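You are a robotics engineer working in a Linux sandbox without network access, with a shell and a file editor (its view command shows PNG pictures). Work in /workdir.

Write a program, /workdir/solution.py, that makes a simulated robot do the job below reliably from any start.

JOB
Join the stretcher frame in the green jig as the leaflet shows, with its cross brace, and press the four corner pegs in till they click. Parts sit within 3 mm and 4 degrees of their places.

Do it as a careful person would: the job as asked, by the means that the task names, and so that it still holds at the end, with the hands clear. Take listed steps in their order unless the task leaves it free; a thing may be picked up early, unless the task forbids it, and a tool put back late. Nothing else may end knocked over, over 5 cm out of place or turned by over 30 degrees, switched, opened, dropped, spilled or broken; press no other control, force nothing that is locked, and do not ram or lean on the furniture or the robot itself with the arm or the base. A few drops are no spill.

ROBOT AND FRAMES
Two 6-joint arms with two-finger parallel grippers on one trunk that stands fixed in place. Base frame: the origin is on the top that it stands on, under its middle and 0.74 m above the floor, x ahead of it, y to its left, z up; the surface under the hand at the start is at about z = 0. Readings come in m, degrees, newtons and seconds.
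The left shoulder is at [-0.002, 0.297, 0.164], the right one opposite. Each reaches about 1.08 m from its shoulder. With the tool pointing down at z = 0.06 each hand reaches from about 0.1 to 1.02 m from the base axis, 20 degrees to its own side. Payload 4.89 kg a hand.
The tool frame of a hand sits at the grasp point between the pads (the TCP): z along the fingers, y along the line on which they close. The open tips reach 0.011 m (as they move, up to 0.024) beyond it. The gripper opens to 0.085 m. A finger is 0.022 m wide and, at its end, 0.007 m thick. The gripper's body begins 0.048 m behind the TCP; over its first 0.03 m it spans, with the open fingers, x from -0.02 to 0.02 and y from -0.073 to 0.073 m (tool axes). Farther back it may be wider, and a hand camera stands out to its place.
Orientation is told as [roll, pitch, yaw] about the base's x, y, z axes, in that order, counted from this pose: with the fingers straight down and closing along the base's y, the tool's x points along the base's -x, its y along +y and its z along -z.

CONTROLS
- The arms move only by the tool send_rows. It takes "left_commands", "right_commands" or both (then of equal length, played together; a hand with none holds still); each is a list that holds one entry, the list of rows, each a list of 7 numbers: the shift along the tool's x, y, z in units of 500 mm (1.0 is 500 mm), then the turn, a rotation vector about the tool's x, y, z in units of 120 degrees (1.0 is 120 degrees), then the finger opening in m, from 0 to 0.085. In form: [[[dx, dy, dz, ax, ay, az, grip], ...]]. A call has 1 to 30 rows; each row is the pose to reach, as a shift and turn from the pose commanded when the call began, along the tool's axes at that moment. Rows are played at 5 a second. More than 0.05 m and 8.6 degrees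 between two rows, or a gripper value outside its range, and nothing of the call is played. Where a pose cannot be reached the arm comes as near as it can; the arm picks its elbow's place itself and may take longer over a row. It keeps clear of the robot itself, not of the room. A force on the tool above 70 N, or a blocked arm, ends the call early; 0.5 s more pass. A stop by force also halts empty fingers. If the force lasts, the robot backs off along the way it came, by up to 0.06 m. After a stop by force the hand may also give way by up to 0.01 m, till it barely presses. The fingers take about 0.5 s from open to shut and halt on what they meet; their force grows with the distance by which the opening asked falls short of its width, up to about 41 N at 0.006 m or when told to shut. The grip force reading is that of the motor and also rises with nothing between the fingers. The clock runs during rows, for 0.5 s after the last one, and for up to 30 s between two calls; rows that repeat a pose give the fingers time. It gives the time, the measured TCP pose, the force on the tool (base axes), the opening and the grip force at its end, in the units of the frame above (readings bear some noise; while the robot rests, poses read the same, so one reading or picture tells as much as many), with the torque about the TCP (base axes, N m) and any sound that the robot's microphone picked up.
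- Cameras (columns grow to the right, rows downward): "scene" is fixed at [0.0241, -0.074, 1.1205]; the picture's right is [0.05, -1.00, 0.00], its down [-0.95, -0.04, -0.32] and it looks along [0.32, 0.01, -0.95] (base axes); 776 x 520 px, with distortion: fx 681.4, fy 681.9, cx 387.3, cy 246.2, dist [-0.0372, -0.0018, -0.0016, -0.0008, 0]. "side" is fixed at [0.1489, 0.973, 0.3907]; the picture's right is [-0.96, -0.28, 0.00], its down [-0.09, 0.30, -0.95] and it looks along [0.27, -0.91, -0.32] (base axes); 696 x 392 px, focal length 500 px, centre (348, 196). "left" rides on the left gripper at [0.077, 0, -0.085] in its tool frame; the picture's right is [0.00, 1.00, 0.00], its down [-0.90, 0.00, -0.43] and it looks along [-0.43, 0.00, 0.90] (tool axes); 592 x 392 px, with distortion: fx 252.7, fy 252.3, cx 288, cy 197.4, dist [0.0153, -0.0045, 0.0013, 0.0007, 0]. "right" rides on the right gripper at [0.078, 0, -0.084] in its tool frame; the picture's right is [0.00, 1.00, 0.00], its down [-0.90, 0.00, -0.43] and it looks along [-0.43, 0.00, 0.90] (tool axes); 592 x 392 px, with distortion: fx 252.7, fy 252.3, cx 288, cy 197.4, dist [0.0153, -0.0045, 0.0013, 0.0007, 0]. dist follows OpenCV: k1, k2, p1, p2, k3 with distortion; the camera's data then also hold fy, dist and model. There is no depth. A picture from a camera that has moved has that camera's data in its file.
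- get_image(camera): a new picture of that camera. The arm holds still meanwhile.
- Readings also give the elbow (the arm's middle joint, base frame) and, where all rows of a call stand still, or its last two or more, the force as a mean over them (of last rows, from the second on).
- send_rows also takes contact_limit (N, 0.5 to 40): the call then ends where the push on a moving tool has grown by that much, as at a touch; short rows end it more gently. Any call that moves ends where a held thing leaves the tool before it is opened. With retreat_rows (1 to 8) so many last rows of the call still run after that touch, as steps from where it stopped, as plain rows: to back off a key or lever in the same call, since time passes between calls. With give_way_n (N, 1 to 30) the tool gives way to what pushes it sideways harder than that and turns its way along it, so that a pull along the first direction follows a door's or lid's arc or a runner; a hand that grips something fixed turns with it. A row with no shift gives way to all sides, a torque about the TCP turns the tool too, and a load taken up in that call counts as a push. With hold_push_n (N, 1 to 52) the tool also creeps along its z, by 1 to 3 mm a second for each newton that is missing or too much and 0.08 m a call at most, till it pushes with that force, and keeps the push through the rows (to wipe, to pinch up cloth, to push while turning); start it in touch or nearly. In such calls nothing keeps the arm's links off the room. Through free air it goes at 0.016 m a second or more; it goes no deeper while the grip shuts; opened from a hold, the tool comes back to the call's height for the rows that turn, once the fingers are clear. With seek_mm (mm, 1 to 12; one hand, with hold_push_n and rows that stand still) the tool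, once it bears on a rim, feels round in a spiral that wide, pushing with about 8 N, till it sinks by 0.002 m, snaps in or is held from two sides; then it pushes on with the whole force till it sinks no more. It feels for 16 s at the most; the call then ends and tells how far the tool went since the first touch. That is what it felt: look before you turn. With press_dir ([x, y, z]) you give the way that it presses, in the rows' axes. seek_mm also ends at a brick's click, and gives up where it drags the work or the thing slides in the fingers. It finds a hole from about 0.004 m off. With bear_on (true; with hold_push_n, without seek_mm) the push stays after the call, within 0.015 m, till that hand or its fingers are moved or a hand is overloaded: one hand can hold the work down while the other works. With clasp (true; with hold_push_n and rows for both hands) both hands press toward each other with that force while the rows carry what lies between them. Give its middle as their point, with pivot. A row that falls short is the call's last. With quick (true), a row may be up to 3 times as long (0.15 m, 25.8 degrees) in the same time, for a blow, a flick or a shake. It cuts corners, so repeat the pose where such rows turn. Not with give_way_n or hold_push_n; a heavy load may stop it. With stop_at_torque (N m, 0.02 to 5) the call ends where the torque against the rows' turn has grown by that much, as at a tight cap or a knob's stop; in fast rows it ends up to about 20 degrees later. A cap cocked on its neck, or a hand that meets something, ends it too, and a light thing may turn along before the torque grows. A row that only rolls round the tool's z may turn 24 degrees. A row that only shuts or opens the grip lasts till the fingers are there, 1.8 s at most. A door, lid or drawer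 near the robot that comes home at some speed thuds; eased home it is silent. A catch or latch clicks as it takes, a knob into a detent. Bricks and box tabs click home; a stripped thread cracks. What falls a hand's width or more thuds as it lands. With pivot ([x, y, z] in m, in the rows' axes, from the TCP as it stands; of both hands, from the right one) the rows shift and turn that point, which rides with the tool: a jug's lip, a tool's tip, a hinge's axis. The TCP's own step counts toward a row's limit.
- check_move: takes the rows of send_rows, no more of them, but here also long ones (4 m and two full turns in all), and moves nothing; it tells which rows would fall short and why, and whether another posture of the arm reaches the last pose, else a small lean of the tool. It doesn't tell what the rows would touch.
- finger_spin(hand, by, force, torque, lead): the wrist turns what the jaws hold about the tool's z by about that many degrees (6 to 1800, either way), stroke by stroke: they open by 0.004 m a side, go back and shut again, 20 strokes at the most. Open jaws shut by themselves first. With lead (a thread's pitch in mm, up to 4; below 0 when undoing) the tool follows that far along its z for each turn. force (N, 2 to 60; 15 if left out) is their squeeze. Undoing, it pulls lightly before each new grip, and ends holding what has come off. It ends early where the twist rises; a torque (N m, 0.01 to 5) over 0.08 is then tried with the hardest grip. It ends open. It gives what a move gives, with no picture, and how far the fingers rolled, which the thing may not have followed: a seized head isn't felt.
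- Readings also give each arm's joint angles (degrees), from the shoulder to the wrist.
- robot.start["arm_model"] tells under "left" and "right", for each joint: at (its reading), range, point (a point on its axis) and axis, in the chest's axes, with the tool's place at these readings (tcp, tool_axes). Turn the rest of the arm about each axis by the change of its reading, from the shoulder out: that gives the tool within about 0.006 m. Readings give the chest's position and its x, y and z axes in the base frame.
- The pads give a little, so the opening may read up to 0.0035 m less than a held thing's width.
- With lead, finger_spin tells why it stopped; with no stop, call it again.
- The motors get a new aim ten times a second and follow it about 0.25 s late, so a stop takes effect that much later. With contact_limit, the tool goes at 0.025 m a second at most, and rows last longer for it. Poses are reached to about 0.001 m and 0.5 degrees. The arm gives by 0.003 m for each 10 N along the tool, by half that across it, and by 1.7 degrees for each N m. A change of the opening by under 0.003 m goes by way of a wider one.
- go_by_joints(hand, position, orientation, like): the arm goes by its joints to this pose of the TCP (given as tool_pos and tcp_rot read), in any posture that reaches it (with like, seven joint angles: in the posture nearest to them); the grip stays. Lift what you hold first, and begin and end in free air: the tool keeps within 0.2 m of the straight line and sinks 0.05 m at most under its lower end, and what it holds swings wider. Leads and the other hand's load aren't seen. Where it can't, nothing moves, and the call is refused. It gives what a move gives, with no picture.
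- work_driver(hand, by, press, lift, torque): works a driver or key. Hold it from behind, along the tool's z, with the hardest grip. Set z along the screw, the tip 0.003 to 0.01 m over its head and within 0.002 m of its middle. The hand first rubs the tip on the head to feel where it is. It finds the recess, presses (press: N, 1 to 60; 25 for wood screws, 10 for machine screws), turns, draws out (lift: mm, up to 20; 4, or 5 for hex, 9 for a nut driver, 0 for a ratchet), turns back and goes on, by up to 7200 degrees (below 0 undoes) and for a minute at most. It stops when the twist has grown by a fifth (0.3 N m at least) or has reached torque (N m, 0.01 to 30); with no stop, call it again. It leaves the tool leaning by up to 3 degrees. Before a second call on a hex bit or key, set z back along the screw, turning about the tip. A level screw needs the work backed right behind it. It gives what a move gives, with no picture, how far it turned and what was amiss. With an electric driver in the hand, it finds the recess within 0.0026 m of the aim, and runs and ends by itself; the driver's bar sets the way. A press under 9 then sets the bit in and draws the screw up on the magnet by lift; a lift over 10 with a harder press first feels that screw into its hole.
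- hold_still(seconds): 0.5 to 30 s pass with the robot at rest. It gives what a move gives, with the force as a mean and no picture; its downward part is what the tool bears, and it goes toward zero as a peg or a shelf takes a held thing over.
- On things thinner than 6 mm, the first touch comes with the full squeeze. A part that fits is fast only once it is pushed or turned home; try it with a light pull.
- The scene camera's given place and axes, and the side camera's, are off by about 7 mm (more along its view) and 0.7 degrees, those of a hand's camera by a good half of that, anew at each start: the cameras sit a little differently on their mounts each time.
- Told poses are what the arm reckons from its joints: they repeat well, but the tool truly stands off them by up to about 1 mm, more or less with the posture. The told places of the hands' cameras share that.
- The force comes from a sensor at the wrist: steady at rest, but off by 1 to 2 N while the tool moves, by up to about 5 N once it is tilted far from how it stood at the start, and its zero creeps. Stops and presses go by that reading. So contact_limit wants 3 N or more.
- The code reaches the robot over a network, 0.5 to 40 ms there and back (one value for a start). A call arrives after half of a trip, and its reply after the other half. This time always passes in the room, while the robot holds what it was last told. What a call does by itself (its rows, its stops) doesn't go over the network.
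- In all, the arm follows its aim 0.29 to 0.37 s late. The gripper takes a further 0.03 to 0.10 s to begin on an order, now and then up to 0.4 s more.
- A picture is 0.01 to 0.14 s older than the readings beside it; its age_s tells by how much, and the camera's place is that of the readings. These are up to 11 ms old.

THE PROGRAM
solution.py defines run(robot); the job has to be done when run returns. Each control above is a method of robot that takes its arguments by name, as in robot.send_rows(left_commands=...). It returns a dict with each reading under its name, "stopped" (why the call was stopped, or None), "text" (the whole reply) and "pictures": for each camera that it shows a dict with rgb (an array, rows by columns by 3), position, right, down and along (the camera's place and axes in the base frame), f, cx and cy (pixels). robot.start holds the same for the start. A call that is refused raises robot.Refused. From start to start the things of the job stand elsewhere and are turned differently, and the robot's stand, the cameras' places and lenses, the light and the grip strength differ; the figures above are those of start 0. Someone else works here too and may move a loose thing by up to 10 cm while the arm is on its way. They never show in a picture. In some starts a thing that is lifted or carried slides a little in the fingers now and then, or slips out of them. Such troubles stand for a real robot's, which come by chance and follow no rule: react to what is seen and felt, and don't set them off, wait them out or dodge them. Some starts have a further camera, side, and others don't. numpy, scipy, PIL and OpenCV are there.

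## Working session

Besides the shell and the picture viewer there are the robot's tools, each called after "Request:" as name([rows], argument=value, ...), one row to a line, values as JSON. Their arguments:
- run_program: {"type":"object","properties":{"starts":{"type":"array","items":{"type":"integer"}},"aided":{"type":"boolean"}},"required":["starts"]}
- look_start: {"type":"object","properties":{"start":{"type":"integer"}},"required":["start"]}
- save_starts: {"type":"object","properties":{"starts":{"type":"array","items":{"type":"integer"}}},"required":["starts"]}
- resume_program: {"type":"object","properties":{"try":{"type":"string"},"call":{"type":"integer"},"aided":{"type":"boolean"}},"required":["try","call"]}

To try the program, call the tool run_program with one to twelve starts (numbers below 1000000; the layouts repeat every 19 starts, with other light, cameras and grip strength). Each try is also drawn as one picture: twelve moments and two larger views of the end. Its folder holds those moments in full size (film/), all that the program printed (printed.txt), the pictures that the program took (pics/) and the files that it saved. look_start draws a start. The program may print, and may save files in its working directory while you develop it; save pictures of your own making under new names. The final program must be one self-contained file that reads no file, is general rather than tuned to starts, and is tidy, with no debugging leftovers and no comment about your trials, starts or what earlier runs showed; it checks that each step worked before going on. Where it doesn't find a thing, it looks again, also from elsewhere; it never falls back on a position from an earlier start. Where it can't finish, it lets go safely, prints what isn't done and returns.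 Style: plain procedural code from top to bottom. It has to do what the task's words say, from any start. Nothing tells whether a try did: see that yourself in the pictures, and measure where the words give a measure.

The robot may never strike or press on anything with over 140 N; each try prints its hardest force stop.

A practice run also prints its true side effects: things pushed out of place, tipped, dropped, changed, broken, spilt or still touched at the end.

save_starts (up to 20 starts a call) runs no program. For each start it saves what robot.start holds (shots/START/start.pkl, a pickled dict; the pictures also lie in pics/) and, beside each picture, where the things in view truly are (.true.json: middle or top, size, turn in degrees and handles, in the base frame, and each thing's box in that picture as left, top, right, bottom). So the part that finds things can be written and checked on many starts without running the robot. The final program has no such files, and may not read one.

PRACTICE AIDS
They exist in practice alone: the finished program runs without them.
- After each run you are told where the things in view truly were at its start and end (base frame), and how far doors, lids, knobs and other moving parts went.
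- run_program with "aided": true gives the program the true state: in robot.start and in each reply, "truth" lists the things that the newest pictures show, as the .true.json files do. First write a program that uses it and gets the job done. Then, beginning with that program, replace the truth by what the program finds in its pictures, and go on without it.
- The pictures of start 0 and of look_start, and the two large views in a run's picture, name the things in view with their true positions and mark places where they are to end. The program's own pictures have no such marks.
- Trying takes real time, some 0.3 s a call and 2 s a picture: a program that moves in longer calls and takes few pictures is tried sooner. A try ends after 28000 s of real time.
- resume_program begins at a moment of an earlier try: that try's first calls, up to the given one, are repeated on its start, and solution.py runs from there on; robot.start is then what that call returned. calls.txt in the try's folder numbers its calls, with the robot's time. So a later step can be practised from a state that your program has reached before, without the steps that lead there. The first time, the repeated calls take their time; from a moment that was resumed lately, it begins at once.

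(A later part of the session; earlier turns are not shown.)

```bash
cd /workdir; cat src/p3*.py src/p4*.py
```

```text
# ---------------------------------------------------------------- pictures

def camera_pose(view):
    return view.pose @ view.mount.pose


def to_pixels(view, local):
    """The pixels of points that are given in the camera's frame."""
    depth = np.maximum(local[..., 2], 0.001)
    x, y = local[..., 0] / depth, local[..., 1] / depth
    k1, k2, p1, p2 = view.distortion
    square = np.minimum(x * x + y * y, 3)
    gain = 1 + square * (k1 + square * k2) + 2 * (p1 * np.clip(y, -2, 2) + p2 * np.clip(x, -2, 2))
    return np.stack([x * gain + p2 * square, y * gain + p1 * square], axis=-1) * view.focal + view.centre


def project(view, points):
    return to_pixels(view, apply(inverse(camera_pose(view)), points))


def read_at(image, pixels):
    """The image's values at the pixels; zero outside it."""
    flat = np.clip(pixels, -9, 9000).astype(np.float32).reshape(-1, pixels.shape[-2], 2)
    return cv2.remap(image, flat, None, cv2.INTER_LINEAR).reshape(pixels.shape[:-1] + image.shape[2:])


def spheres_in_sight(eyes, points, centres, radii):
    """Whether a sphere lies between the eye and each point."""
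    rays, offsets = points - eyes[..., None, :], centres - eyes[..., None, :]
    along = unit(rays) @ np.swapaxes(offsets, -1, -2)
    across = dot(offsets, offsets)[..., None, :] - along ** 2
    return ((across < radii ** 2) & (along > 0) & (along < length(rays)[..., None])).any(axis=-1)


def free_pixels(world, view, close):
    """1 where the robot does not hide the room from the camera or, with close, a part that is held."""
    rows, columns = view.rgb.shape[:2]
    grid = np.stack(np.meshgrid(np.arange(1.0, columns + 1, 3), np.arange(1.0, rows + 1, 3)), axis=-1)
    flat = cv2.undistortPoints(((grid - view.centre) / view.focal).reshape(-1, 1, 2), np.eye(3), view.distortion)
    far = np.insert(flat[:, 0], 2, 1.0, axis=1) * (0.17 if close else 2)
    hidden = np.zeros(len(far), bool)
    for hand in HANDS:
        centres, radii, numbers = arm_spheres(hand, posture(world, hand), finger_gap(world, hand))
        if hand == view.camera or close and world.held[hand]:
            centres, radii, numbers = centres[:, numbers < 6], radii[numbers < 6], numbers[numbers < 6]
        if hand == view.camera:
            hidden |= rays_hit(apply(view.mount.pose, far), view.mount.pose[:3, 3], gripper_boxes(finger_gap(world, hand)))
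        radii = radii + np.where(numbers > 0, 0.006, -0.004)
        hidden |= spheres_in_sight(camera_pose(view)[:3, 3], apply(camera_pose(view), far), centres[0], radii)
    hidden = cv2.resize(hidden.reshape(grid.shape[:2]).astype(np.float32), None, fx=3, fy=3)[:rows, :columns]
    return cv2.erode((hidden < 0.5).astype(np.float32), np.ones((5, 5)), borderValue=0)


def carrier_pose(world, camera):
    return tool_pose(world, camera) if camera in HANDS else np.eye(4)


def told_mount(world, camera):
    """The camera's pose on what carries it, as the robot tells it at the start."""
    picture = world.robot.start["pictures"][camera]
    axes = Rotation.from_matrix(np.transpose([picture[key] for key in ("right", "down", "along")]))
    return Record(pose=inverse(carrier_pose(world, camera)) @ pose(picture["position"], axes.as_matrix()))


def make_view(world, camera, picture, close):
    view = Record(camera=camera, pose=carrier_pose(world, camera), mount=world.mounts[camera], edges=None,
                  rgb=cv2.GaussianBlur(np.asarray(picture["rgb"], np.float32), (0, 0), 0.8),
                  focal=np.array([picture["f"], picture.get("fy", picture["f"])]),
                  centre=np.array([picture["cx"], picture["cy"]]),
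                  distortion=np.array(picture.get("dist", [0.0] * 4)[:4], float))
    view.free = free_pixels(world, view, close)
    return view


def take_view(world, camera, close=False):
    return make_view(world, camera, world.robot.get_image(camera=camera)["pictures"][camera], close)


# ---------------------------------------------------------------- fitting shapes to edges

FIXED = 1e-7
ON_ITS_FACE = np.array([0.02, 0.02, FIXED, FIXED, FIXED, 0.1])
ANY_WAY = np.array([0.01, 0.01, 0.01, 0.2, 0.2, 0.2])


def facing_samples(samples, eyes):
    """Which edge samples can be seen from each eye, as far as the faces that meet there tell."""
    sight = unit(eyes[..., None, :] - samples[:, 0])
    first, second = dot(sight, samples[:, 2]), dot(sight, samples[:, 3])
    return np.where(samples[:, 4].any(axis=1), first * second < 0, np.maximum(first, second) > 0.2)


def visible_samples(view, item, others):
    samples, eye = item.shape.samples, camera_pose(view)[:3, 3]
    local_eye = apply(inverse(item.pose), eye)
    samples = samples[facing_samples(samples, local_eye)]
    samples = samples[~rays_hit(samples[:, 0], local_eye, item.shape.boxes, behind=item.shape is PEG)]
    points = apply(item.pose, samples[:, 0])
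    hidden = np.zeros(len(points), bool)
    for other in others:
        if other is not item:
            back = inverse(other.pose)
            hidden |= rays_hit(apply(back, points + 0.002 * unit(eye - points)), apply(back, eye), other.shape.boxes)
    samples, points = samples[~hidden], points[~hidden]
    return samples[read_at(view.free, project(view, points)) > 0.9] if len(samples) else samples


def match_edges(view, item, others, reach):
    """Looks, up to reach pixels to either side, for the edge that belongs to each visible sample."""
    samples = visible_samples(view, item, others)
    if not len(samples):
        return None
    pixels, ahead, outside = (project(view, apply(item.pose, samples[:, 0] + 0.0005 * step))
                              for step in (0, samples[:, 1], samples[:, 2] + samples[:, 3]))
    tangents = unit(ahead - pixels)
    normals = tangents[:, ::-1] * (1, -1)
    normals *= np.where(dot(normals, outside - pixels) < 0, -1, 1)[:, None]
    steps = np.arange(-reach - 1.5, reach + 1.6, 0.5)
    lines = pixels[:, None] + steps[:, None] * normals[:, None]
    colours = np.mean([read_at(view.rgb, lines + side * tangents[:, None]) for side in (-1, 0, 1)], axis=0)
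    falls, steps, tones = colours[:, :-4] - colours[:, 4:], steps[2:-2], samples[:, None, 4]
    strength = np.where(tones.any(axis=-1), dot(falls, tones), length(falls) / np.sqrt(3))
    strength *= (read_at(view.free, lines[:, 2:-2]) > 0.5) / (colours.mean(axis=(1, 2))[:, None] + 25)
    before, middle, after = strength[:, :-2], strength[:, 1:-1], strength[:, 2:]
    peaks = np.where((middle >= before) & (middle > after), np.maximum(middle, 0), 0)
    best = np.arange(len(peaks)), (np.sqrt(peaks) * np.exp(-(steps[1:-1] / reach) ** 2)).argmax(axis=1)
    bend = np.minimum(before[best] + after[best] - 2 * middle[best], -1e-9)
    offsets = steps[1:-1][best[1]] + np.clip(0.25 * (before[best] - after[best]) / bend, -0.25, 0.25)
    return Record(view=view, item=item, points=samples[:, 0], normals=normals, offsets=offsets,
                  targets=pixels + offsets[:, None] * normals, trust=np.clip((peaks[best] - 0.015) / 0.05, 0, 1))


def all_matches(views, items, others, reach):
    matches = [match_edges(view, item, others, reach) for view in views for item in items]
    return [match for match in matches if match]


def edge_errors(matches):
    return np.concatenate([dot(project(m.view, apply(m.item.pose, m.points)) - m.targets, m.normals)
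                           for m in matches])


def adjust(views, items, others, unknowns, reaches):
    """Changes the unknown poses till the items' edges lie on those in the views.

    Each unknown is a list of records whose poses move as one, and the likely size of their
    error along the first one's axes.
    """
    starts = [(group[0].pose, [inverse(group[0].pose) @ record.pose for record in group]) for group, _ in unknowns]
    spreads = np.concatenate([spread for _, spread in unknowns])
    free, change = np.flatnonzero(spreads > FIXED), np.zeros(len(spreads))

    def errors_after(trial):
        for (group, _), (start, offsets), twist in zip(unknowns, starts, trial.reshape(-1, 6)):
            for record, offset in zip(group, offsets):
                record.pose = start @ from_twist(twist) @ offset
        return edge_errors(matches)

    for reach in reaches:
        matches = all_matches(views, items, others, reach)
        if not matches:
            return
        trust = np.concatenate([match.trust for match in matches])
        errors = errors_after(change)
        slopes = np.transpose([errors_after(change + nudge) - errors for nudge in 1e-6 * np.eye(len(change))[free]]) * 1e6
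        step, noise = np.zeros(len(free)), reach / 4
        for _ in range(4):
            weighted = slopes.T * trust / (noise ** 2 + (errors + slopes @ step) ** 2) / 2
            step = -np.linalg.solve(weighted @ slopes + np.diag(spreads[free] ** -2),
                                    weighted @ errors + change[free] / spreads[free] ** 2)
        change[free] += step
        errors_after(change)


def agreement(views, item, others):
    """The share of the item's visible edge samples that lie on edges in the views, and their number."""
    matches = all_matches(views, [item], others, 2)
    hits = np.concatenate([m.trust * np.exp(-(m.offsets / 1.3) ** 4) for m in matches] + [[]])
    return hits.sum() / max(len(hits), 1), len(hits)


def refit(views, item, others, spread=ANY_WAY, reaches=(6, 4, 3, 2, 2)):
    adjust(views, [item], others, [([item], spread)], reaches)
    return agreement(views, item, others)


# ---------------------------------------------------------------- the room, the jig and the cameras

MOUNT_SPREAD = np.array([0.005, 0.005, 0.005, 0.008, 0.008, 0.008])
POSE_SPREAD = np.array([0.0004, 0.0004, 0.0004, 0.001, 0.001, 0.001])
MAP_STEP = 0.005
MAP = np.stack(np.meshgrid(np.arange(-0.15, 0.95, MAP_STEP), np.arange(-0.9, 0.9, MAP_STEP), [0.0]), axis=-1)[:, :, 0]


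def colour_map(views, height, more, less, limit):
    """Seen from above: up to 1 where one colour outweighs another by the limit, down to -1 where not."""
    total, count = 0, 0
    for view in views:
        pixels = project(view, MAP + (0, 0, height))
        colours, seen = np.log(read_at(view.rgb, pixels) + 10), read_at(view.free, pixels)
        total += seen * np.clip((colours[..., more] - colours[..., less] - limit) * 12, -1, 1)
        count += seen
    return total / np.maximum(count, 1)


def best_rectangle(evidence, half_sizes, rim, headings, allowed=True):
    """The pose of the rectangle with the most evidence in it and the least in the rim round it."""
    ticks = np.arange(-90, 91) * MAP_STEP
    offsets = np.stack(np.meshgrid(ticks, ticks, [0.0]), axis=-1)[:, :, 0]
    best = -np.inf, None
    for angle in headings:
        local = np.abs(apply(turn("z", -angle), offsets))[..., :2]
        kernel = 2.0 * (local < half_sizes).all(axis=-1) - (local < np.add(half_sizes, rim)).all(axis=-1)
        sums = np.where(allowed, cv2.filter2D(evidence.astype(float), -1, kernel, borderType=cv2.BORDER_CONSTANT), -np.inf)
        if sums.max() > best[0]:
            best = sums.max(), pose(MAP.reshape(-1, 3)[sums.argmax()]) @ turn("z", angle)
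    return best[1]


def find_jig(views):
    height = BOARD_HEIGHT + PLATE_HEIGHT
    green = colour_map(views, height, 1, 0, 0.1).clip(-0.15)
    return thing(JIG, shift(z=height) @ best_rectangle(green, PLATE[1, :2], 0.02, range(0, 180, 3)))


def find_room(world, views):
    """Finds the board under the jig, the leaflet behind it and the walls at the table's edges."""
    wood = colour_map(views, 0.005, 0, 2, 0.48)
    grey = cv2.morphologyEx(-wood, cv2.MORPH_CLOSE, np.ones((9, 9)))
    near_jig = length(MAP - world.jig.pose[:3, 3]) < 0.25
    slab = best_rectangle(grey, SLAB[1, :2], 0.03, range(-12, 13, 2), near_jig)
    world.board = thing(BOARD, shift(z=BOARD_HEIGHT) @ slab)
    refit(views, world.board, [world.jig], ON_ITS_FACE, (8, 5, 3, 2))

    ahead, aside, _ = apply(inverse(world.board.pose), MAP).transpose(2, 0, 1)
    behind = ahead - SLAB[1, 0]
    strip = best_rectangle(np.where(behind > 0.005, -wood, 0) * np.exp(-5 * behind), (0.02, SHEET[1, 1]), (0, 0.06),
                           [heading(world.board.pose)], (behind > 0.03) & (behind < 0.12) & (np.abs(aside) < 0.3))
    world.leaflet = thing(LEAFLET, strip @ shift(x=-0.02) @ turn("y", LEAFLET_LEAN))
    refit(views, world.leaflet, [world.board, world.jig], np.array([0.005, 0.01, 0.005, 0.01, 0.01, 0.02]))

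    beside_leaflet = np.abs(MAP[..., 1] - strip[1, 3]) > SHEET[1, 1] + 0.07
    to_the_right = np.where((aside < -SLAB[1, 1]) & (np.abs(ahead) < 0.3), wood, 0).sum(axis=1)
    to_the_back = np.where((behind > 0) & (np.abs(aside) < 0.55) & beside_leaflet, wood, 0).sum(axis=0)
    world.right_wall = MAP[::-1, 0, 1][np.cumsum(to_the_right[::-1]).argmax()] - 0.008
    world.far_wall = MAP[0, :, 0][np.cumsum(to_the_back).argmax()] + 0.01


VIEW_TURNS = np.array([turn("z", yaw) @ turn("y", pitch) @ turn("x", roll) @ DOWN for yaw, pitch, roll in
                       product(range(0, 360, 15), (-30, -15, 0, 15, 30, 45), (-25, 0, 25))])


def viewpoints(world, hand, points, distance, earlier):
    """Poses of the tool from which its camera sees the points, each with its worth."""
    mount = world.mounts[hand].pose
    aim = apply(mount, distance * unit(np.array([0, -0.27, 1])))
    tools = pose(points.mean(axis=0)) @ VIEW_TURNS @ pose(-aim)
    postures = postures_for(hand, tools)
    tools, postures = (each[~np.isnan(postures).any(axis=1)] for each in (tools, postures))
    if not len(tools):
        return []
    cameras = tools @ mount
    x, y, z = apply(inverse(cameras), points).transpose(2, 0, 1)
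    centres, radii, numbers = arm_spheres(hand, postures, WIDE_OPEN)
    seen = (np.abs(x) < 1.05 * z) & (y > -0.7 * z) & (y < 0.1 * z)
    seen &= ~spheres_in_sight(cameras[:, :3, 3], points, centres[:, numbers < 6], radii[numbers < 6])
    sight = unit(cameras[:, None, :3, 3] - points)
    gain, turned = np.ones(seen.shape), np.ones(len(tools))
    for view in earlier:
        change = length(sight - unit(camera_pose(view)[:3, 3] - points))
        gain = np.minimum(gain, np.where(read_at(view.free, project(view, points)) > 0.5, change, 1).clip(max=1))
        turned = np.minimum(turned, length(cameras[:, :3, 0] - camera_pose(view)[:3, 0]) / 1.4)
    gain = np.minimum(gain, 0.6) + 0.4 * (gain == 1)
    effort = np.abs(postures - posture(world, hand)) @ (1, 1, 1, 0.5, 0.5, 0.2)
    worth = (seen * gain * np.minimum(sight[..., 2] + 0.15, 1)).mean(axis=1) + 0.15 * turned - 0.0005 * effort
    worth -= 0.25 * (travel_room(world, hand, postures, RESTING) < 0.004)
    usable = (travel_room(world, hand, postures, FOLDED) > 0.004) & (tools[:, 0, 3] > 0.08)
    return [(value, hand, tool) for value, tool in zip(worth[usable], tools[usable])]


def look_at(world, points, distance, earlier=(), hands=HANDS):
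    """A picture that shows many of the points, and from another side than the earlier ones."""
    options = [(value - 0.3 * extra, hand, tool) for hand in hands if not world.held[hand] for extra in (0, 0.07, 0.15)
               for value, _, tool in viewpoints(world, hand, points, distance + extra, earlier)]
    for _, hand, tool in sorted(options, key=lambda option: -option[0])[:60:4]:
        try:
            travel(world, hand, tool)
        except NoWay:
            continue
        if world.opening[hand] < WIDE_OPEN:
            set_opening(world, hand, WIDE_OPEN)
        return take_view(world, hand)
    raise Setback("no camera gets a view of that place")


def look_from_two_sides(world, points, distance, earlier=()):
    first = look_at(world, points, distance, earlier)
    return [first, look_at(world, points, distance, [*earlier, first])]


def patch(centre, half_x, half_y):
    """A grid of points round the origin of a pose."""
    return apply(centre, [(x, y, 0) for x in np.linspace(-half_x, half_x, 6) for y in np.linspace(-half_y, half_y, 6)])


def calibrate(world, hand):
    """Finds how the hand's camera sits on its mount, from pictures of the jig."""
    told, views = world.mounts[hand].pose, []
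    for distance in (0.3, 0.2, 0.24, 0.16, 0.2, 0.28, 0.18, 0.24):
        views.append(look_at(world, patch(world.jig.pose, 0.14, 0.115), distance, views, [hand]))
        if agreement(views[-1:], world.jig, [])[0] < 0.3 and len(views) in (1, 5):
            views, world.jig = views[-1:], find_jig(views[-1:])
        world.mounts[hand].pose = told
        adjust(views, [world.jig], [], [([world.jig], ON_ITS_FACE), ([world.mounts[hand]], MOUNT_SPREAD)],
               (20, 14, 9, 6, 4, 3, 2, 2))
        if len(views) >= 4 and min(agreement([view], world.jig, [])[0] for view in views) > 0.55:
            return views
    raise Setback("the %s camera does not show the jig clearly" % hand)


def learn_the_room(world):
    """Finds the fixed things roughly, calibrates the cameras, and finds them again more exactly."""
    overview, mount = [take_view(world, "scene")], world.mounts["scene"]
    world.jig = find_jig(overview)
    find_room(world, overview)
    views = calibrate(world, "left") + calibrate(world, "right")
    overview.append(take_view(world, "scene"))
    mount.pose = world.jig.pose @ inverse(nearest_turn(find_jig(overview).pose, world.jig.pose)) @ mount.pose
    adjust(overview, [world.jig], [], [([mount], MOUNT_SPREAD * 2)], (6, 4, 3, 2))
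    find_room(world, overview)
    world.room_margin -= 0.02
    return views + overview[1:]


def refine_cameras(world, views):
    """Fits mounts, jig and board to all the views, allowing for the arms' small errors of pose."""
    unknowns = [([item], ON_ITS_FACE) for item in (world.jig, world.board)]
    unknowns += [([world.mounts[camera]], MOUNT_SPREAD) for camera in (*HANDS, "scene")]
    unknowns += [([view], POSE_SPREAD) for view in views if view.camera in HANDS]
    adjust(views, [world.jig, world.board], [world.jig] + world.loose, unknowns, (6, 3, 2))


def nearest_turn(place, like):
    """The pose, or the same turned half round, whichever is more like the other."""
    return place if place[:3, 0] @ like[:3, 0] > 0 else place @ turn("z", 180)
```

```bash
cd /workdir; cat src/p5*.py
```

```text
# ---------------------------------------------------------------- finding the loose parts

PART_COUNTS = ((LONG_BAR, 2), (BRACE, 1), (SHORT_BAR, 2), (PEG, 4))
SEARCH_STEP, SEARCH_HEIGHT, DIRECTIONS = 0.0025, 0.025, 8
RESTING_HEIGHTS = (-0.005, 0.0, 0.014, 0.024, 0.034, 0.052)
FAIR_FIT, GOOD_FIT = 0.58, 0.75


def edge_maps(rgb, usable):
    """For each direction of the normal: near 1 on an edge, near 0 a few pixels away from any."""
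    across, down = (cv2.Sobel(rgb, -1, *order, ksize=1) for order in ((1, 0), (0, 1)))
    xx, xy, yy = (np.mean(a * b, axis=-1) for a, b in ((across, across), (across, down), (down, down)))
    strength, angle = np.sqrt(xx + yy) / (rgb.mean(axis=-1) + 25), np.arctan2(2 * xy, xx - yy) / 2
    here = np.indices(strength.shape)[::-1].transpose(1, 2, 0)
    step = np.stack([np.cos(angle), np.sin(angle)], axis=-1)
    crest = (strength >= read_at(strength, here + step)) & (strength >= read_at(strength, here - step))
    trust = np.clip((strength - 0.03) / 0.05, 0, 1) * crest * (usable > 0.9)
    maps = []
    for k in range(DIRECTIONS):
        edges = (trust * np.clip(np.cos(2 * angle - 2 * np.pi * k / DIRECTIONS) * 4 - 2.5, 0, 1)).astype(np.float32)
        spread = [weight * cv2.dilate(edges, cv2.getStructuringElement(cv2.MORPH_ELLIPSE, (size, size)))
                  for size, weight in ((1, 1.0), (3, 0.85), (5, 0.55), (7, 0.25))]
        maps.append(np.max(spread, axis=0))
    return np.stack(maps, axis=-1)


def rough_scores(views, shape, poses):
    """For each pose of the shape, by how much its edge samples find edges in the views."""
    samples, scores = shape.samples, np.zeros(len(poses))
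    for view in views:
        if view.edges is None:
            view.edges = (edge_maps(view.rgb, view.free) - 0.35 * view.free[..., None]).astype(np.float16)
        local = (inverse(camera_pose(view)) @ poses).astype(np.float32)
        which, sample = np.nonzero(facing_samples(samples, inverse(local)[:, :3, 3]))
        pixels, ahead = (to_pixels(view, apply(local, samples[:, 0] + step * samples[:, 1])[which, sample])
                         for step in (0, 0.001))
        direction = np.arctan2(*(ahead - pixels).T[::-1]) * DIRECTIONS / np.pi + DIRECTIONS / 2
        column, row = np.clip(pixels.round(), 0, np.array(view.free.shape[::-1]) - 1).astype(int).T
        scores += np.bincount(which, view.edges[row, column, direction.round().astype(int) % DIRECTIONS], len(poses))
    return scores


def seen_from_above(world, view, centre, radius):
    """The view drawn on a level grid: the grid's points, colours, and where a new part could show."""
    unexplained, eye = view.free.copy(), camera_pose(view)[:3, 3]
    for item in known_things(world):
        samples = visible_samples(view, item, [])
        ends = [project(view, apply(item.pose, samples[:, 0] + step * samples[:, 1])) for step in (-0.011, 0.011)]
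        cv2.polylines(unexplained, list(np.stack(ends, axis=1).round().astype(np.int32)), False, 0, 5)
    for step in (0.02, SEARCH_STEP):
        ticks = np.arange(-radius, radius, step)
        grid = np.stack(np.meshgrid(centre[0] + ticks, centre[1] + ticks, [SEARCH_HEIGHT]), axis=-1)[:, :, 0]
        pixels, back = project(view, grid), inverse(world.leaflet.pose)
        usable = ~rays_hit(apply(back, grid.reshape(-1, 3)), apply(back, eye), LEAFLET.boxes, behind=True)
        usable = usable.reshape(grid.shape[:2]) & on_the_table(world, grid) & (unit(eye - grid)[..., 2] > 0.6)
        usable = usable * read_at(unexplained, pixels)
        if step > SEARCH_STEP and usable.any():
            centre = (grid[usable > 0].min(axis=0) + grid[usable > 0].max(axis=0)) / 2
            radius = min(radius, length(grid[usable > 0] - centre).max() + 0.02)
    return grid, read_at(view.rgb, pixels), usable


def on_the_table(world, points):
    x, y = points[..., 0], points[..., 1]
    return (x > -0.05) & (x < world.far_wall - 0.025) & (y > world.right_wall + 0.02) & (y < world.board.pose[1, 3] + 0.68)


def peaks_of(scores, size, least):
    return np.nonzero((scores >= cv2.dilate(scores, np.ones((size, size)))) & (scores > least))


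def peg_hints(grid, rgb, usable):
    """Small reddish spots, as (score, shapes, points)."""
    redness = np.log((rgb[..., 0] + 10) / (rgb[..., 1] + 10)).clip(0.15)
    spots = cv2.GaussianBlur(redness, (0, 0), 1.5) - cv2.GaussianBlur(redness, (0, 0), 6)
    scores = spots * cv2.GaussianBlur(usable, (0, 0), 2)
    return [(scores[k] * 4, (PEG,), grid[k][None]) for k in zip(*peaks_of(scores, 9, 0.06))]


def bar_hints(grid, rgb, usable):
    """Pairs of long parallel edges with cross edges at their ends, as (score, shapes, both ends)."""
    maps, size = cv2.split(edge_maps(rgb, usable)), len(grid)
    hints = []
    for angle in np.arange(0, 180, 2.5):
        rotation = cv2.getRotationMatrix2D((size / 2, size / 2), angle, 1)
        ends, sides = (cv2.warpAffine(maps[(round(angle * DIRECTIONS / 180) + k) % DIRECTIONS], rotation, (size, size))
                       for k in (0, DIRECTIONS // 2))
        ends = cv2.dilate(cv2.blur(ends, (1, 7)), np.ones((1, 5)))
        for shapes in ((LONG_BAR,), (SHORT_BAR, BRACE)):
            half = round(shapes[0].bounds[1, 0] / SEARCH_STEP)
            lines = cv2.blur(sides, (2 * half, 1))
            scores = np.max([np.minimum(np.roll(lines, gap, 0), np.roll(lines, -gap, 0)) for gap in (4, 5, 6, 7)], axis=0)
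            scores *= 0.6 + 0.25 * (np.roll(ends, half, 1) + np.roll(ends, -half, 1))
            for row, column in zip(*peaks_of(scores, 21, 0.3)):
                spot = grid[0, 0] + SEARCH_STEP * np.append(cv2.invertAffineTransform(rotation) @ (column, row, 1), 0)
                hints.append((scores[row, column], shapes, spot + np.outer((-1, 1), radial(angle)) * half * SEARCH_STEP))
    return hints


def on_sight_line(eye, point, height):
    return eye + (point - eye) * (height - eye[2]) / (point[2] - eye[2])


def guesses_for(shape, eye, points):
    """The ways in which the shape could lie so that it shows at the points."""
    guesses = []
    if shape is PEG:
        stances = [(np.eye(4), SHAFT_LENGTH), (turn("x", 180), HEAD_HEIGHT)]
        stances += [(turn("z", angle) @ turn("x", 90), HEAD_RADIUS) for angle in range(0, 360, 30)]
        for (rotation, height), base in product(stances, RESTING_HEIGHTS[1:]):
            head = on_sight_line(eye, points[0], base + height + rotation[2, 2] * 0.004)
            guesses.append(pose(head) @ rotation @ shift(z=-0.004))
        return np.array(guesses)
    for roll, bases in product(range(0, 360, 45), product(RESTING_HEIGHTS, repeat=2)):
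        half = np.abs(radial(roll)[:2]) @ shape.bounds[1, :0:-1]
        first, second = (on_sight_line(eye, point, base + 1.6 * half) - 0.6 * half * UP for point, base in zip(points, bases))
        along = unit(second - first)
        across = unit(np.cross(UP, along))
        guesses.append(pose((first + second) / 2, np.transpose([along, across, np.cross(along, across)])) @ turn("x", roll))
    return np.array(guesses)


def likely_poses(views, shape, guesses):
    """The best few different poses, from a random search round the guesses."""
    generator = np.random.default_rng(0)
    spread = np.array((0.002, 0.002, 0.002, 0.1, 0.1, 0) if shape is PEG else (0.006, 0.004, 0.003, 0.06, 0.01, 0.015))
    for copies, keep, scale in ((5, 40, 1.0), (15, 30, 0.7), (15, 30, 0.4)):
        twists = generator.normal(0, 1, (len(guesses) * copies, 6)) * spread * scale
        twists[::copies] = 0
        nudges = np.tile(np.eye(4), (len(twists), 1, 1))
        nudges[:, :3, :3], nudges[:, :3, 3] = Rotation.from_rotvec(twists[:, 3:]).as_matrix(), twists[:, :3]
        guesses = np.repeat(guesses, copies, axis=0) @ nudges
        guesses = guesses[np.argsort(-rough_scores(views, shape, guesses))]
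        stance = np.round(guesses[:, :3, 2] * 1.4) @ (1, 3, 9)
        rank = np.array([np.sum(stance[:k] == stance[k]) for k in range(len(guesses))])
        guesses, rank = guesses[rank < keep // 4][:keep], rank[rank < keep // 4][:keep]
    return guesses[rank == 0][:3]


def best_views(views, item, count):
    """The views that show the item best."""
    points = apply(item.pose, item.shape.samples[::5, 0])

    def worth(view):
        sight = camera_pose(view)[:3, 3] - item.pose[:3, 3]
        return read_at(view.free, project(view, points)).mean() * np.sqrt(view.focal[0] / length(sight)) * sight[2] / length(sight)
    ranked = sorted(views, key=worth, reverse=True)[:count]
    return [view for view in ranked if worth(view) > 0.35 * worth(ranked[0])]


def lying_spread(part):
    """How the pose of a resting part may be wrong: hardly at all in height and slope if it lies flat."""
    upright = np.abs(part.pose[2, :3])
    if upright.max() < 0.9999:
        return np.array([0.01, 0.01, 0.01, 0.05, 0.05, 0.05])
    return np.concatenate([np.where(upright > 0.9, 0.0002, 0.01), np.where(upright > 0.9, 0.15, 0.002)])


def lay_flat(world, part):
    """Puts a part that nearly lies flat on something exactly so. Tells whether it rests on anything."""
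    others, surface = known_things(world, part), part.shape.surface
    axis = np.abs(part.pose[2, :3]).argmax()
    top = part.pose[:3, axis] * np.sign(part.pose[2, axis])
    if part.shape is PEG and axis < 2:
        part.pose = part.pose @ turn("z", np.degrees(np.arctan2(part.pose[2, 1], part.pose[2, 0])))
        top = (part.pose @ turn("y", -PEG_SLOPE * (part.pose[2, 2] > 0.15)))[:3, 0]
    level = pose(part.pose[:3, 3], Rotation.from_rotvec(np.cross(top, UP)).as_matrix() @ part.pose[:3, :3])
    drops = np.arange(-0.006, 0.0061, 0.0005)
    gaps = distance_to_things(apply(level, surface) + drops[:, None, None] * UP, others).min(axis=1)
    swing = length(apply(level, surface) - apply(part.pose, surface)).max()
    if swing < 0.0045 and gaps[0] < 0 < gaps[-1]:
        part.pose = shift(z=np.interp(0, np.maximum.accumulate(gaps), drops)) @ level
        return True
    points = apply(part.pose, surface)
    gaps = distance_to_things(points, others)
    return abs(gaps.min()) < 0.0045 and (part.shape is PEG or np.ptp(points[gaps < 0.0045, 2]) > 0.006)


def follow_hint(world, views, eye, shapes, points):
    """The part that explains a hint best, or None."""
    found, others = [], known_things(world)
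    for shape in shapes:
        guesses = guesses_for(shape, eye, points)
        chosen = best_views(views, thing(shape, guesses[7]), 4)
        for place in likely_poses(chosen[:3], shape, guesses) if len(chosen) > 1 else ():
            part = thing(shape, place)
            if refit(chosen, part, others, reaches=(4, 3, 2))[0] > 0.4 and lay_flat(world, part):
                part.fit, count = refit(chosen, part, others, lying_spread(part), (3, 2))
                part.merit = (part.fit - 0.45) * count
                lay_flat(world, part)
                found += [part] if part.fit > FAIR_FIT and part.merit > 12 else []
    return max(found, key=lambda part: part.merit, default=None)


def is_missing(world, shape):
    have = [part for part in world.joined + world.loose + list(world.held.values()) if part and part.shape is shape]
    return any(kind is shape and len(have) < count for kind, count in PART_COUNTS)


def is_taken(world, points):
    """Whether a known part lies at one of the points."""
    return any(box_distance(apply(inverse(part.pose), points), part.shape.boxes).min() < 0.004
               for part in world.loose + world.joined)


def search_views(world, views, centre, radius, more_views=()):
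    """Adds the missing parts that the views show round the centre to the loose parts."""
    hints = []
    for view in views:
        above = seen_from_above(world, view, centre, radius)
        bars = bar_hints(*above) if any(is_missing(world, shape) for shape in (LONG_BAR, SHORT_BAR, BRACE)) else []
        hints += [(*hint, camera_pose(view)[:3, 3]) for hint in peg_hints(*above) + bars]
    tried, doubtful = [], []
    for _, shapes, points, eye in sorted(hints, key=lambda hint: -hint[0]):
        middle = points.mean(axis=0)
        repeats = [other for kinds, spot, other in tried if kinds[0] is shapes[0] and length(spot - middle) < 0.03]
        if (not any(is_missing(world, shape) for shape in shapes) or len(tried) > 36 or len(repeats) > 1
                or any(length(other - eye) < 0.01 for other in repeats)
                or is_taken(world, np.array([on_sight_line(eye, middle, z) for z in np.arange(0, 0.07, 0.005)]))):
            continue
        tried.append((shapes, middle, eye))
        part = follow_hint(world, [*views, *more_views], eye, shapes, points)
        if part and part.fit > GOOD_FIT and is_missing(world, part.shape) and not is_taken(world, part.pose[None, :3, 3]):
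            world.loose.append(part)
            dbg("found", part.shape.name, part.pose[:3, 3], part.pose[2, :3].round(2), "%.2f" % part.fit)
        elif part:
            doubtful.append(part)
    for part in sorted(doubtful, key=lambda part: -part.fit):
        if is_missing(world, part.shape) and not is_taken(world, part.pose[None, :3, 3]):
            world.loose.append(part)
            dbg("doubtful", part.shape.name, part.pose[:3, 3], part.pose[2, :3].round(2), "%.2f" % part.fit)


def part_points(part):
    low, high = part.shape.bounds[:, 0] * 1.15
    return apply(part.pose, [(x, y, 0) for x in np.linspace(low, high, 7) for y in (-0.02, 0.02)])


def forget_moved_parts(world, views):
    """Strikes out the loose parts that the views should show and do not."""
    for part in list(world.loose):
        trial = thing(part.shape, part.pose)
        share, count = refit(views, trial, known_things(world, part), lying_spread(part) * 0.3, (5, 3, 2))
        if share < 0.4 and count > (14 if part.shape is PEG else 35):
            world.loose = [other for other in world.loose if other is not part]
            world.lost.append(part)
            dbg("forgot", part.shape.name, part.pose[:3, 3], "%.2f" % share, count)


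def search_round(world, centre, reach, distance):
    """Looks at a place from two sides and brings the loose parts there up to date."""
    views = look_from_two_sides(world, patch(shift(*centre[:2], 0.02), reach, reach), distance)
    forget_moved_parts(world, views)
    search_views(world, views, centre, reach + 0.2)


def survey(world, earlier, distance):
    """Looks over the table, zone by zone, and finds the loose parts."""
    views = []
    for x, y, half_x, half_y in ((0.02, 0.38, 0.2, 0.2), (0.08, -0.38, 0.18, 0.2), (-0.16, -0.22, 0.1, 0.22)):
        views += look_from_two_sides(world, patch(world.board.pose @ shift(x, y), half_x, half_y), distance, views)
    views.append(take_view(world, "scene"))
    if earlier:
        refine_cameras(world, earlier + views)
    forget_moved_parts(world, views[-1:])
    search_views(world, views, world.board.pose[:3, 3], 0.7, earlier)


def search_for_lost(world):
    """Looks round the places from which parts have gone."""
    while world.lost:
        part = world.lost.pop()
        for reach, distance in ((0.08, 0.2), (0.17, 0.3)):
            if is_missing(world, part.shape):
                search_round(world, part.pose[:3, 3], reach, distance)
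        dbg("searched for", part.shape.name, part.pose[:3, 3], "still missing" if is_missing(world, part.shape) else "found")


def search_everywhere(world, shape):
    """Looks for a missing part all over the table, and then piece by piece."""
    survey(world, [], 0.26)
    for y, x in product((-0.22, 0, -0.46, 0.22, 0.46), (-0.02, -0.22, 0.2)):
        spot = apply(world.board.pose, (x, y, 0))
        if is_missing(world, shape) and on_the_table(world, spot) and (x < 0.1 or abs(y) > 0.2):
            search_round(world, spot, 0.12, 0.22)
    if is_missing(world, shape):
        world.frame_in_doubt = True
        raise Setback("a %s cannot be found" % shape.name)


def look_closely(world, old):
    """Measures a loose part anew from close by, and what lies round it. None if it has gone."""
    shape, views, part = old.shape, [], None
    ends = apply(old.pose, [(0, 0, 0.004)] if shape is PEG else [(x, 0, 0.003) for x in shape.bounds[:, 0]])
    world.loose = [other for other in world.loose if other is not old]
    world.lost.append(old)
    while len(views) < 2 or (part and part.fit < GOOD_FIT and len(views) < 4):
        views.append(look_at(world, part_points(old), 0.17 if shape is PEG else 0.2, views))
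        part = follow_hint(world, views, camera_pose(views[-1])[:3, 3], (shape,), ends)
    forget_moved_parts(world, views)
    if part and not is_taken(world, part.pose[None, :3, 3]):
        part.tries = old.tries + 1
        world.loose.append(part)
        world.lost = [other for other in world.lost if other is not old]
    else:
        dbg("not confirmed", shape.name, old.pose[:3, 3], part and part.fit, views[0].number)
        part = None
    if any(is_missing(world, kind) for kind, _ in PART_COUNTS):
        search_views(world, views, old.pose[:3, 3], 0.3)
    return part
```

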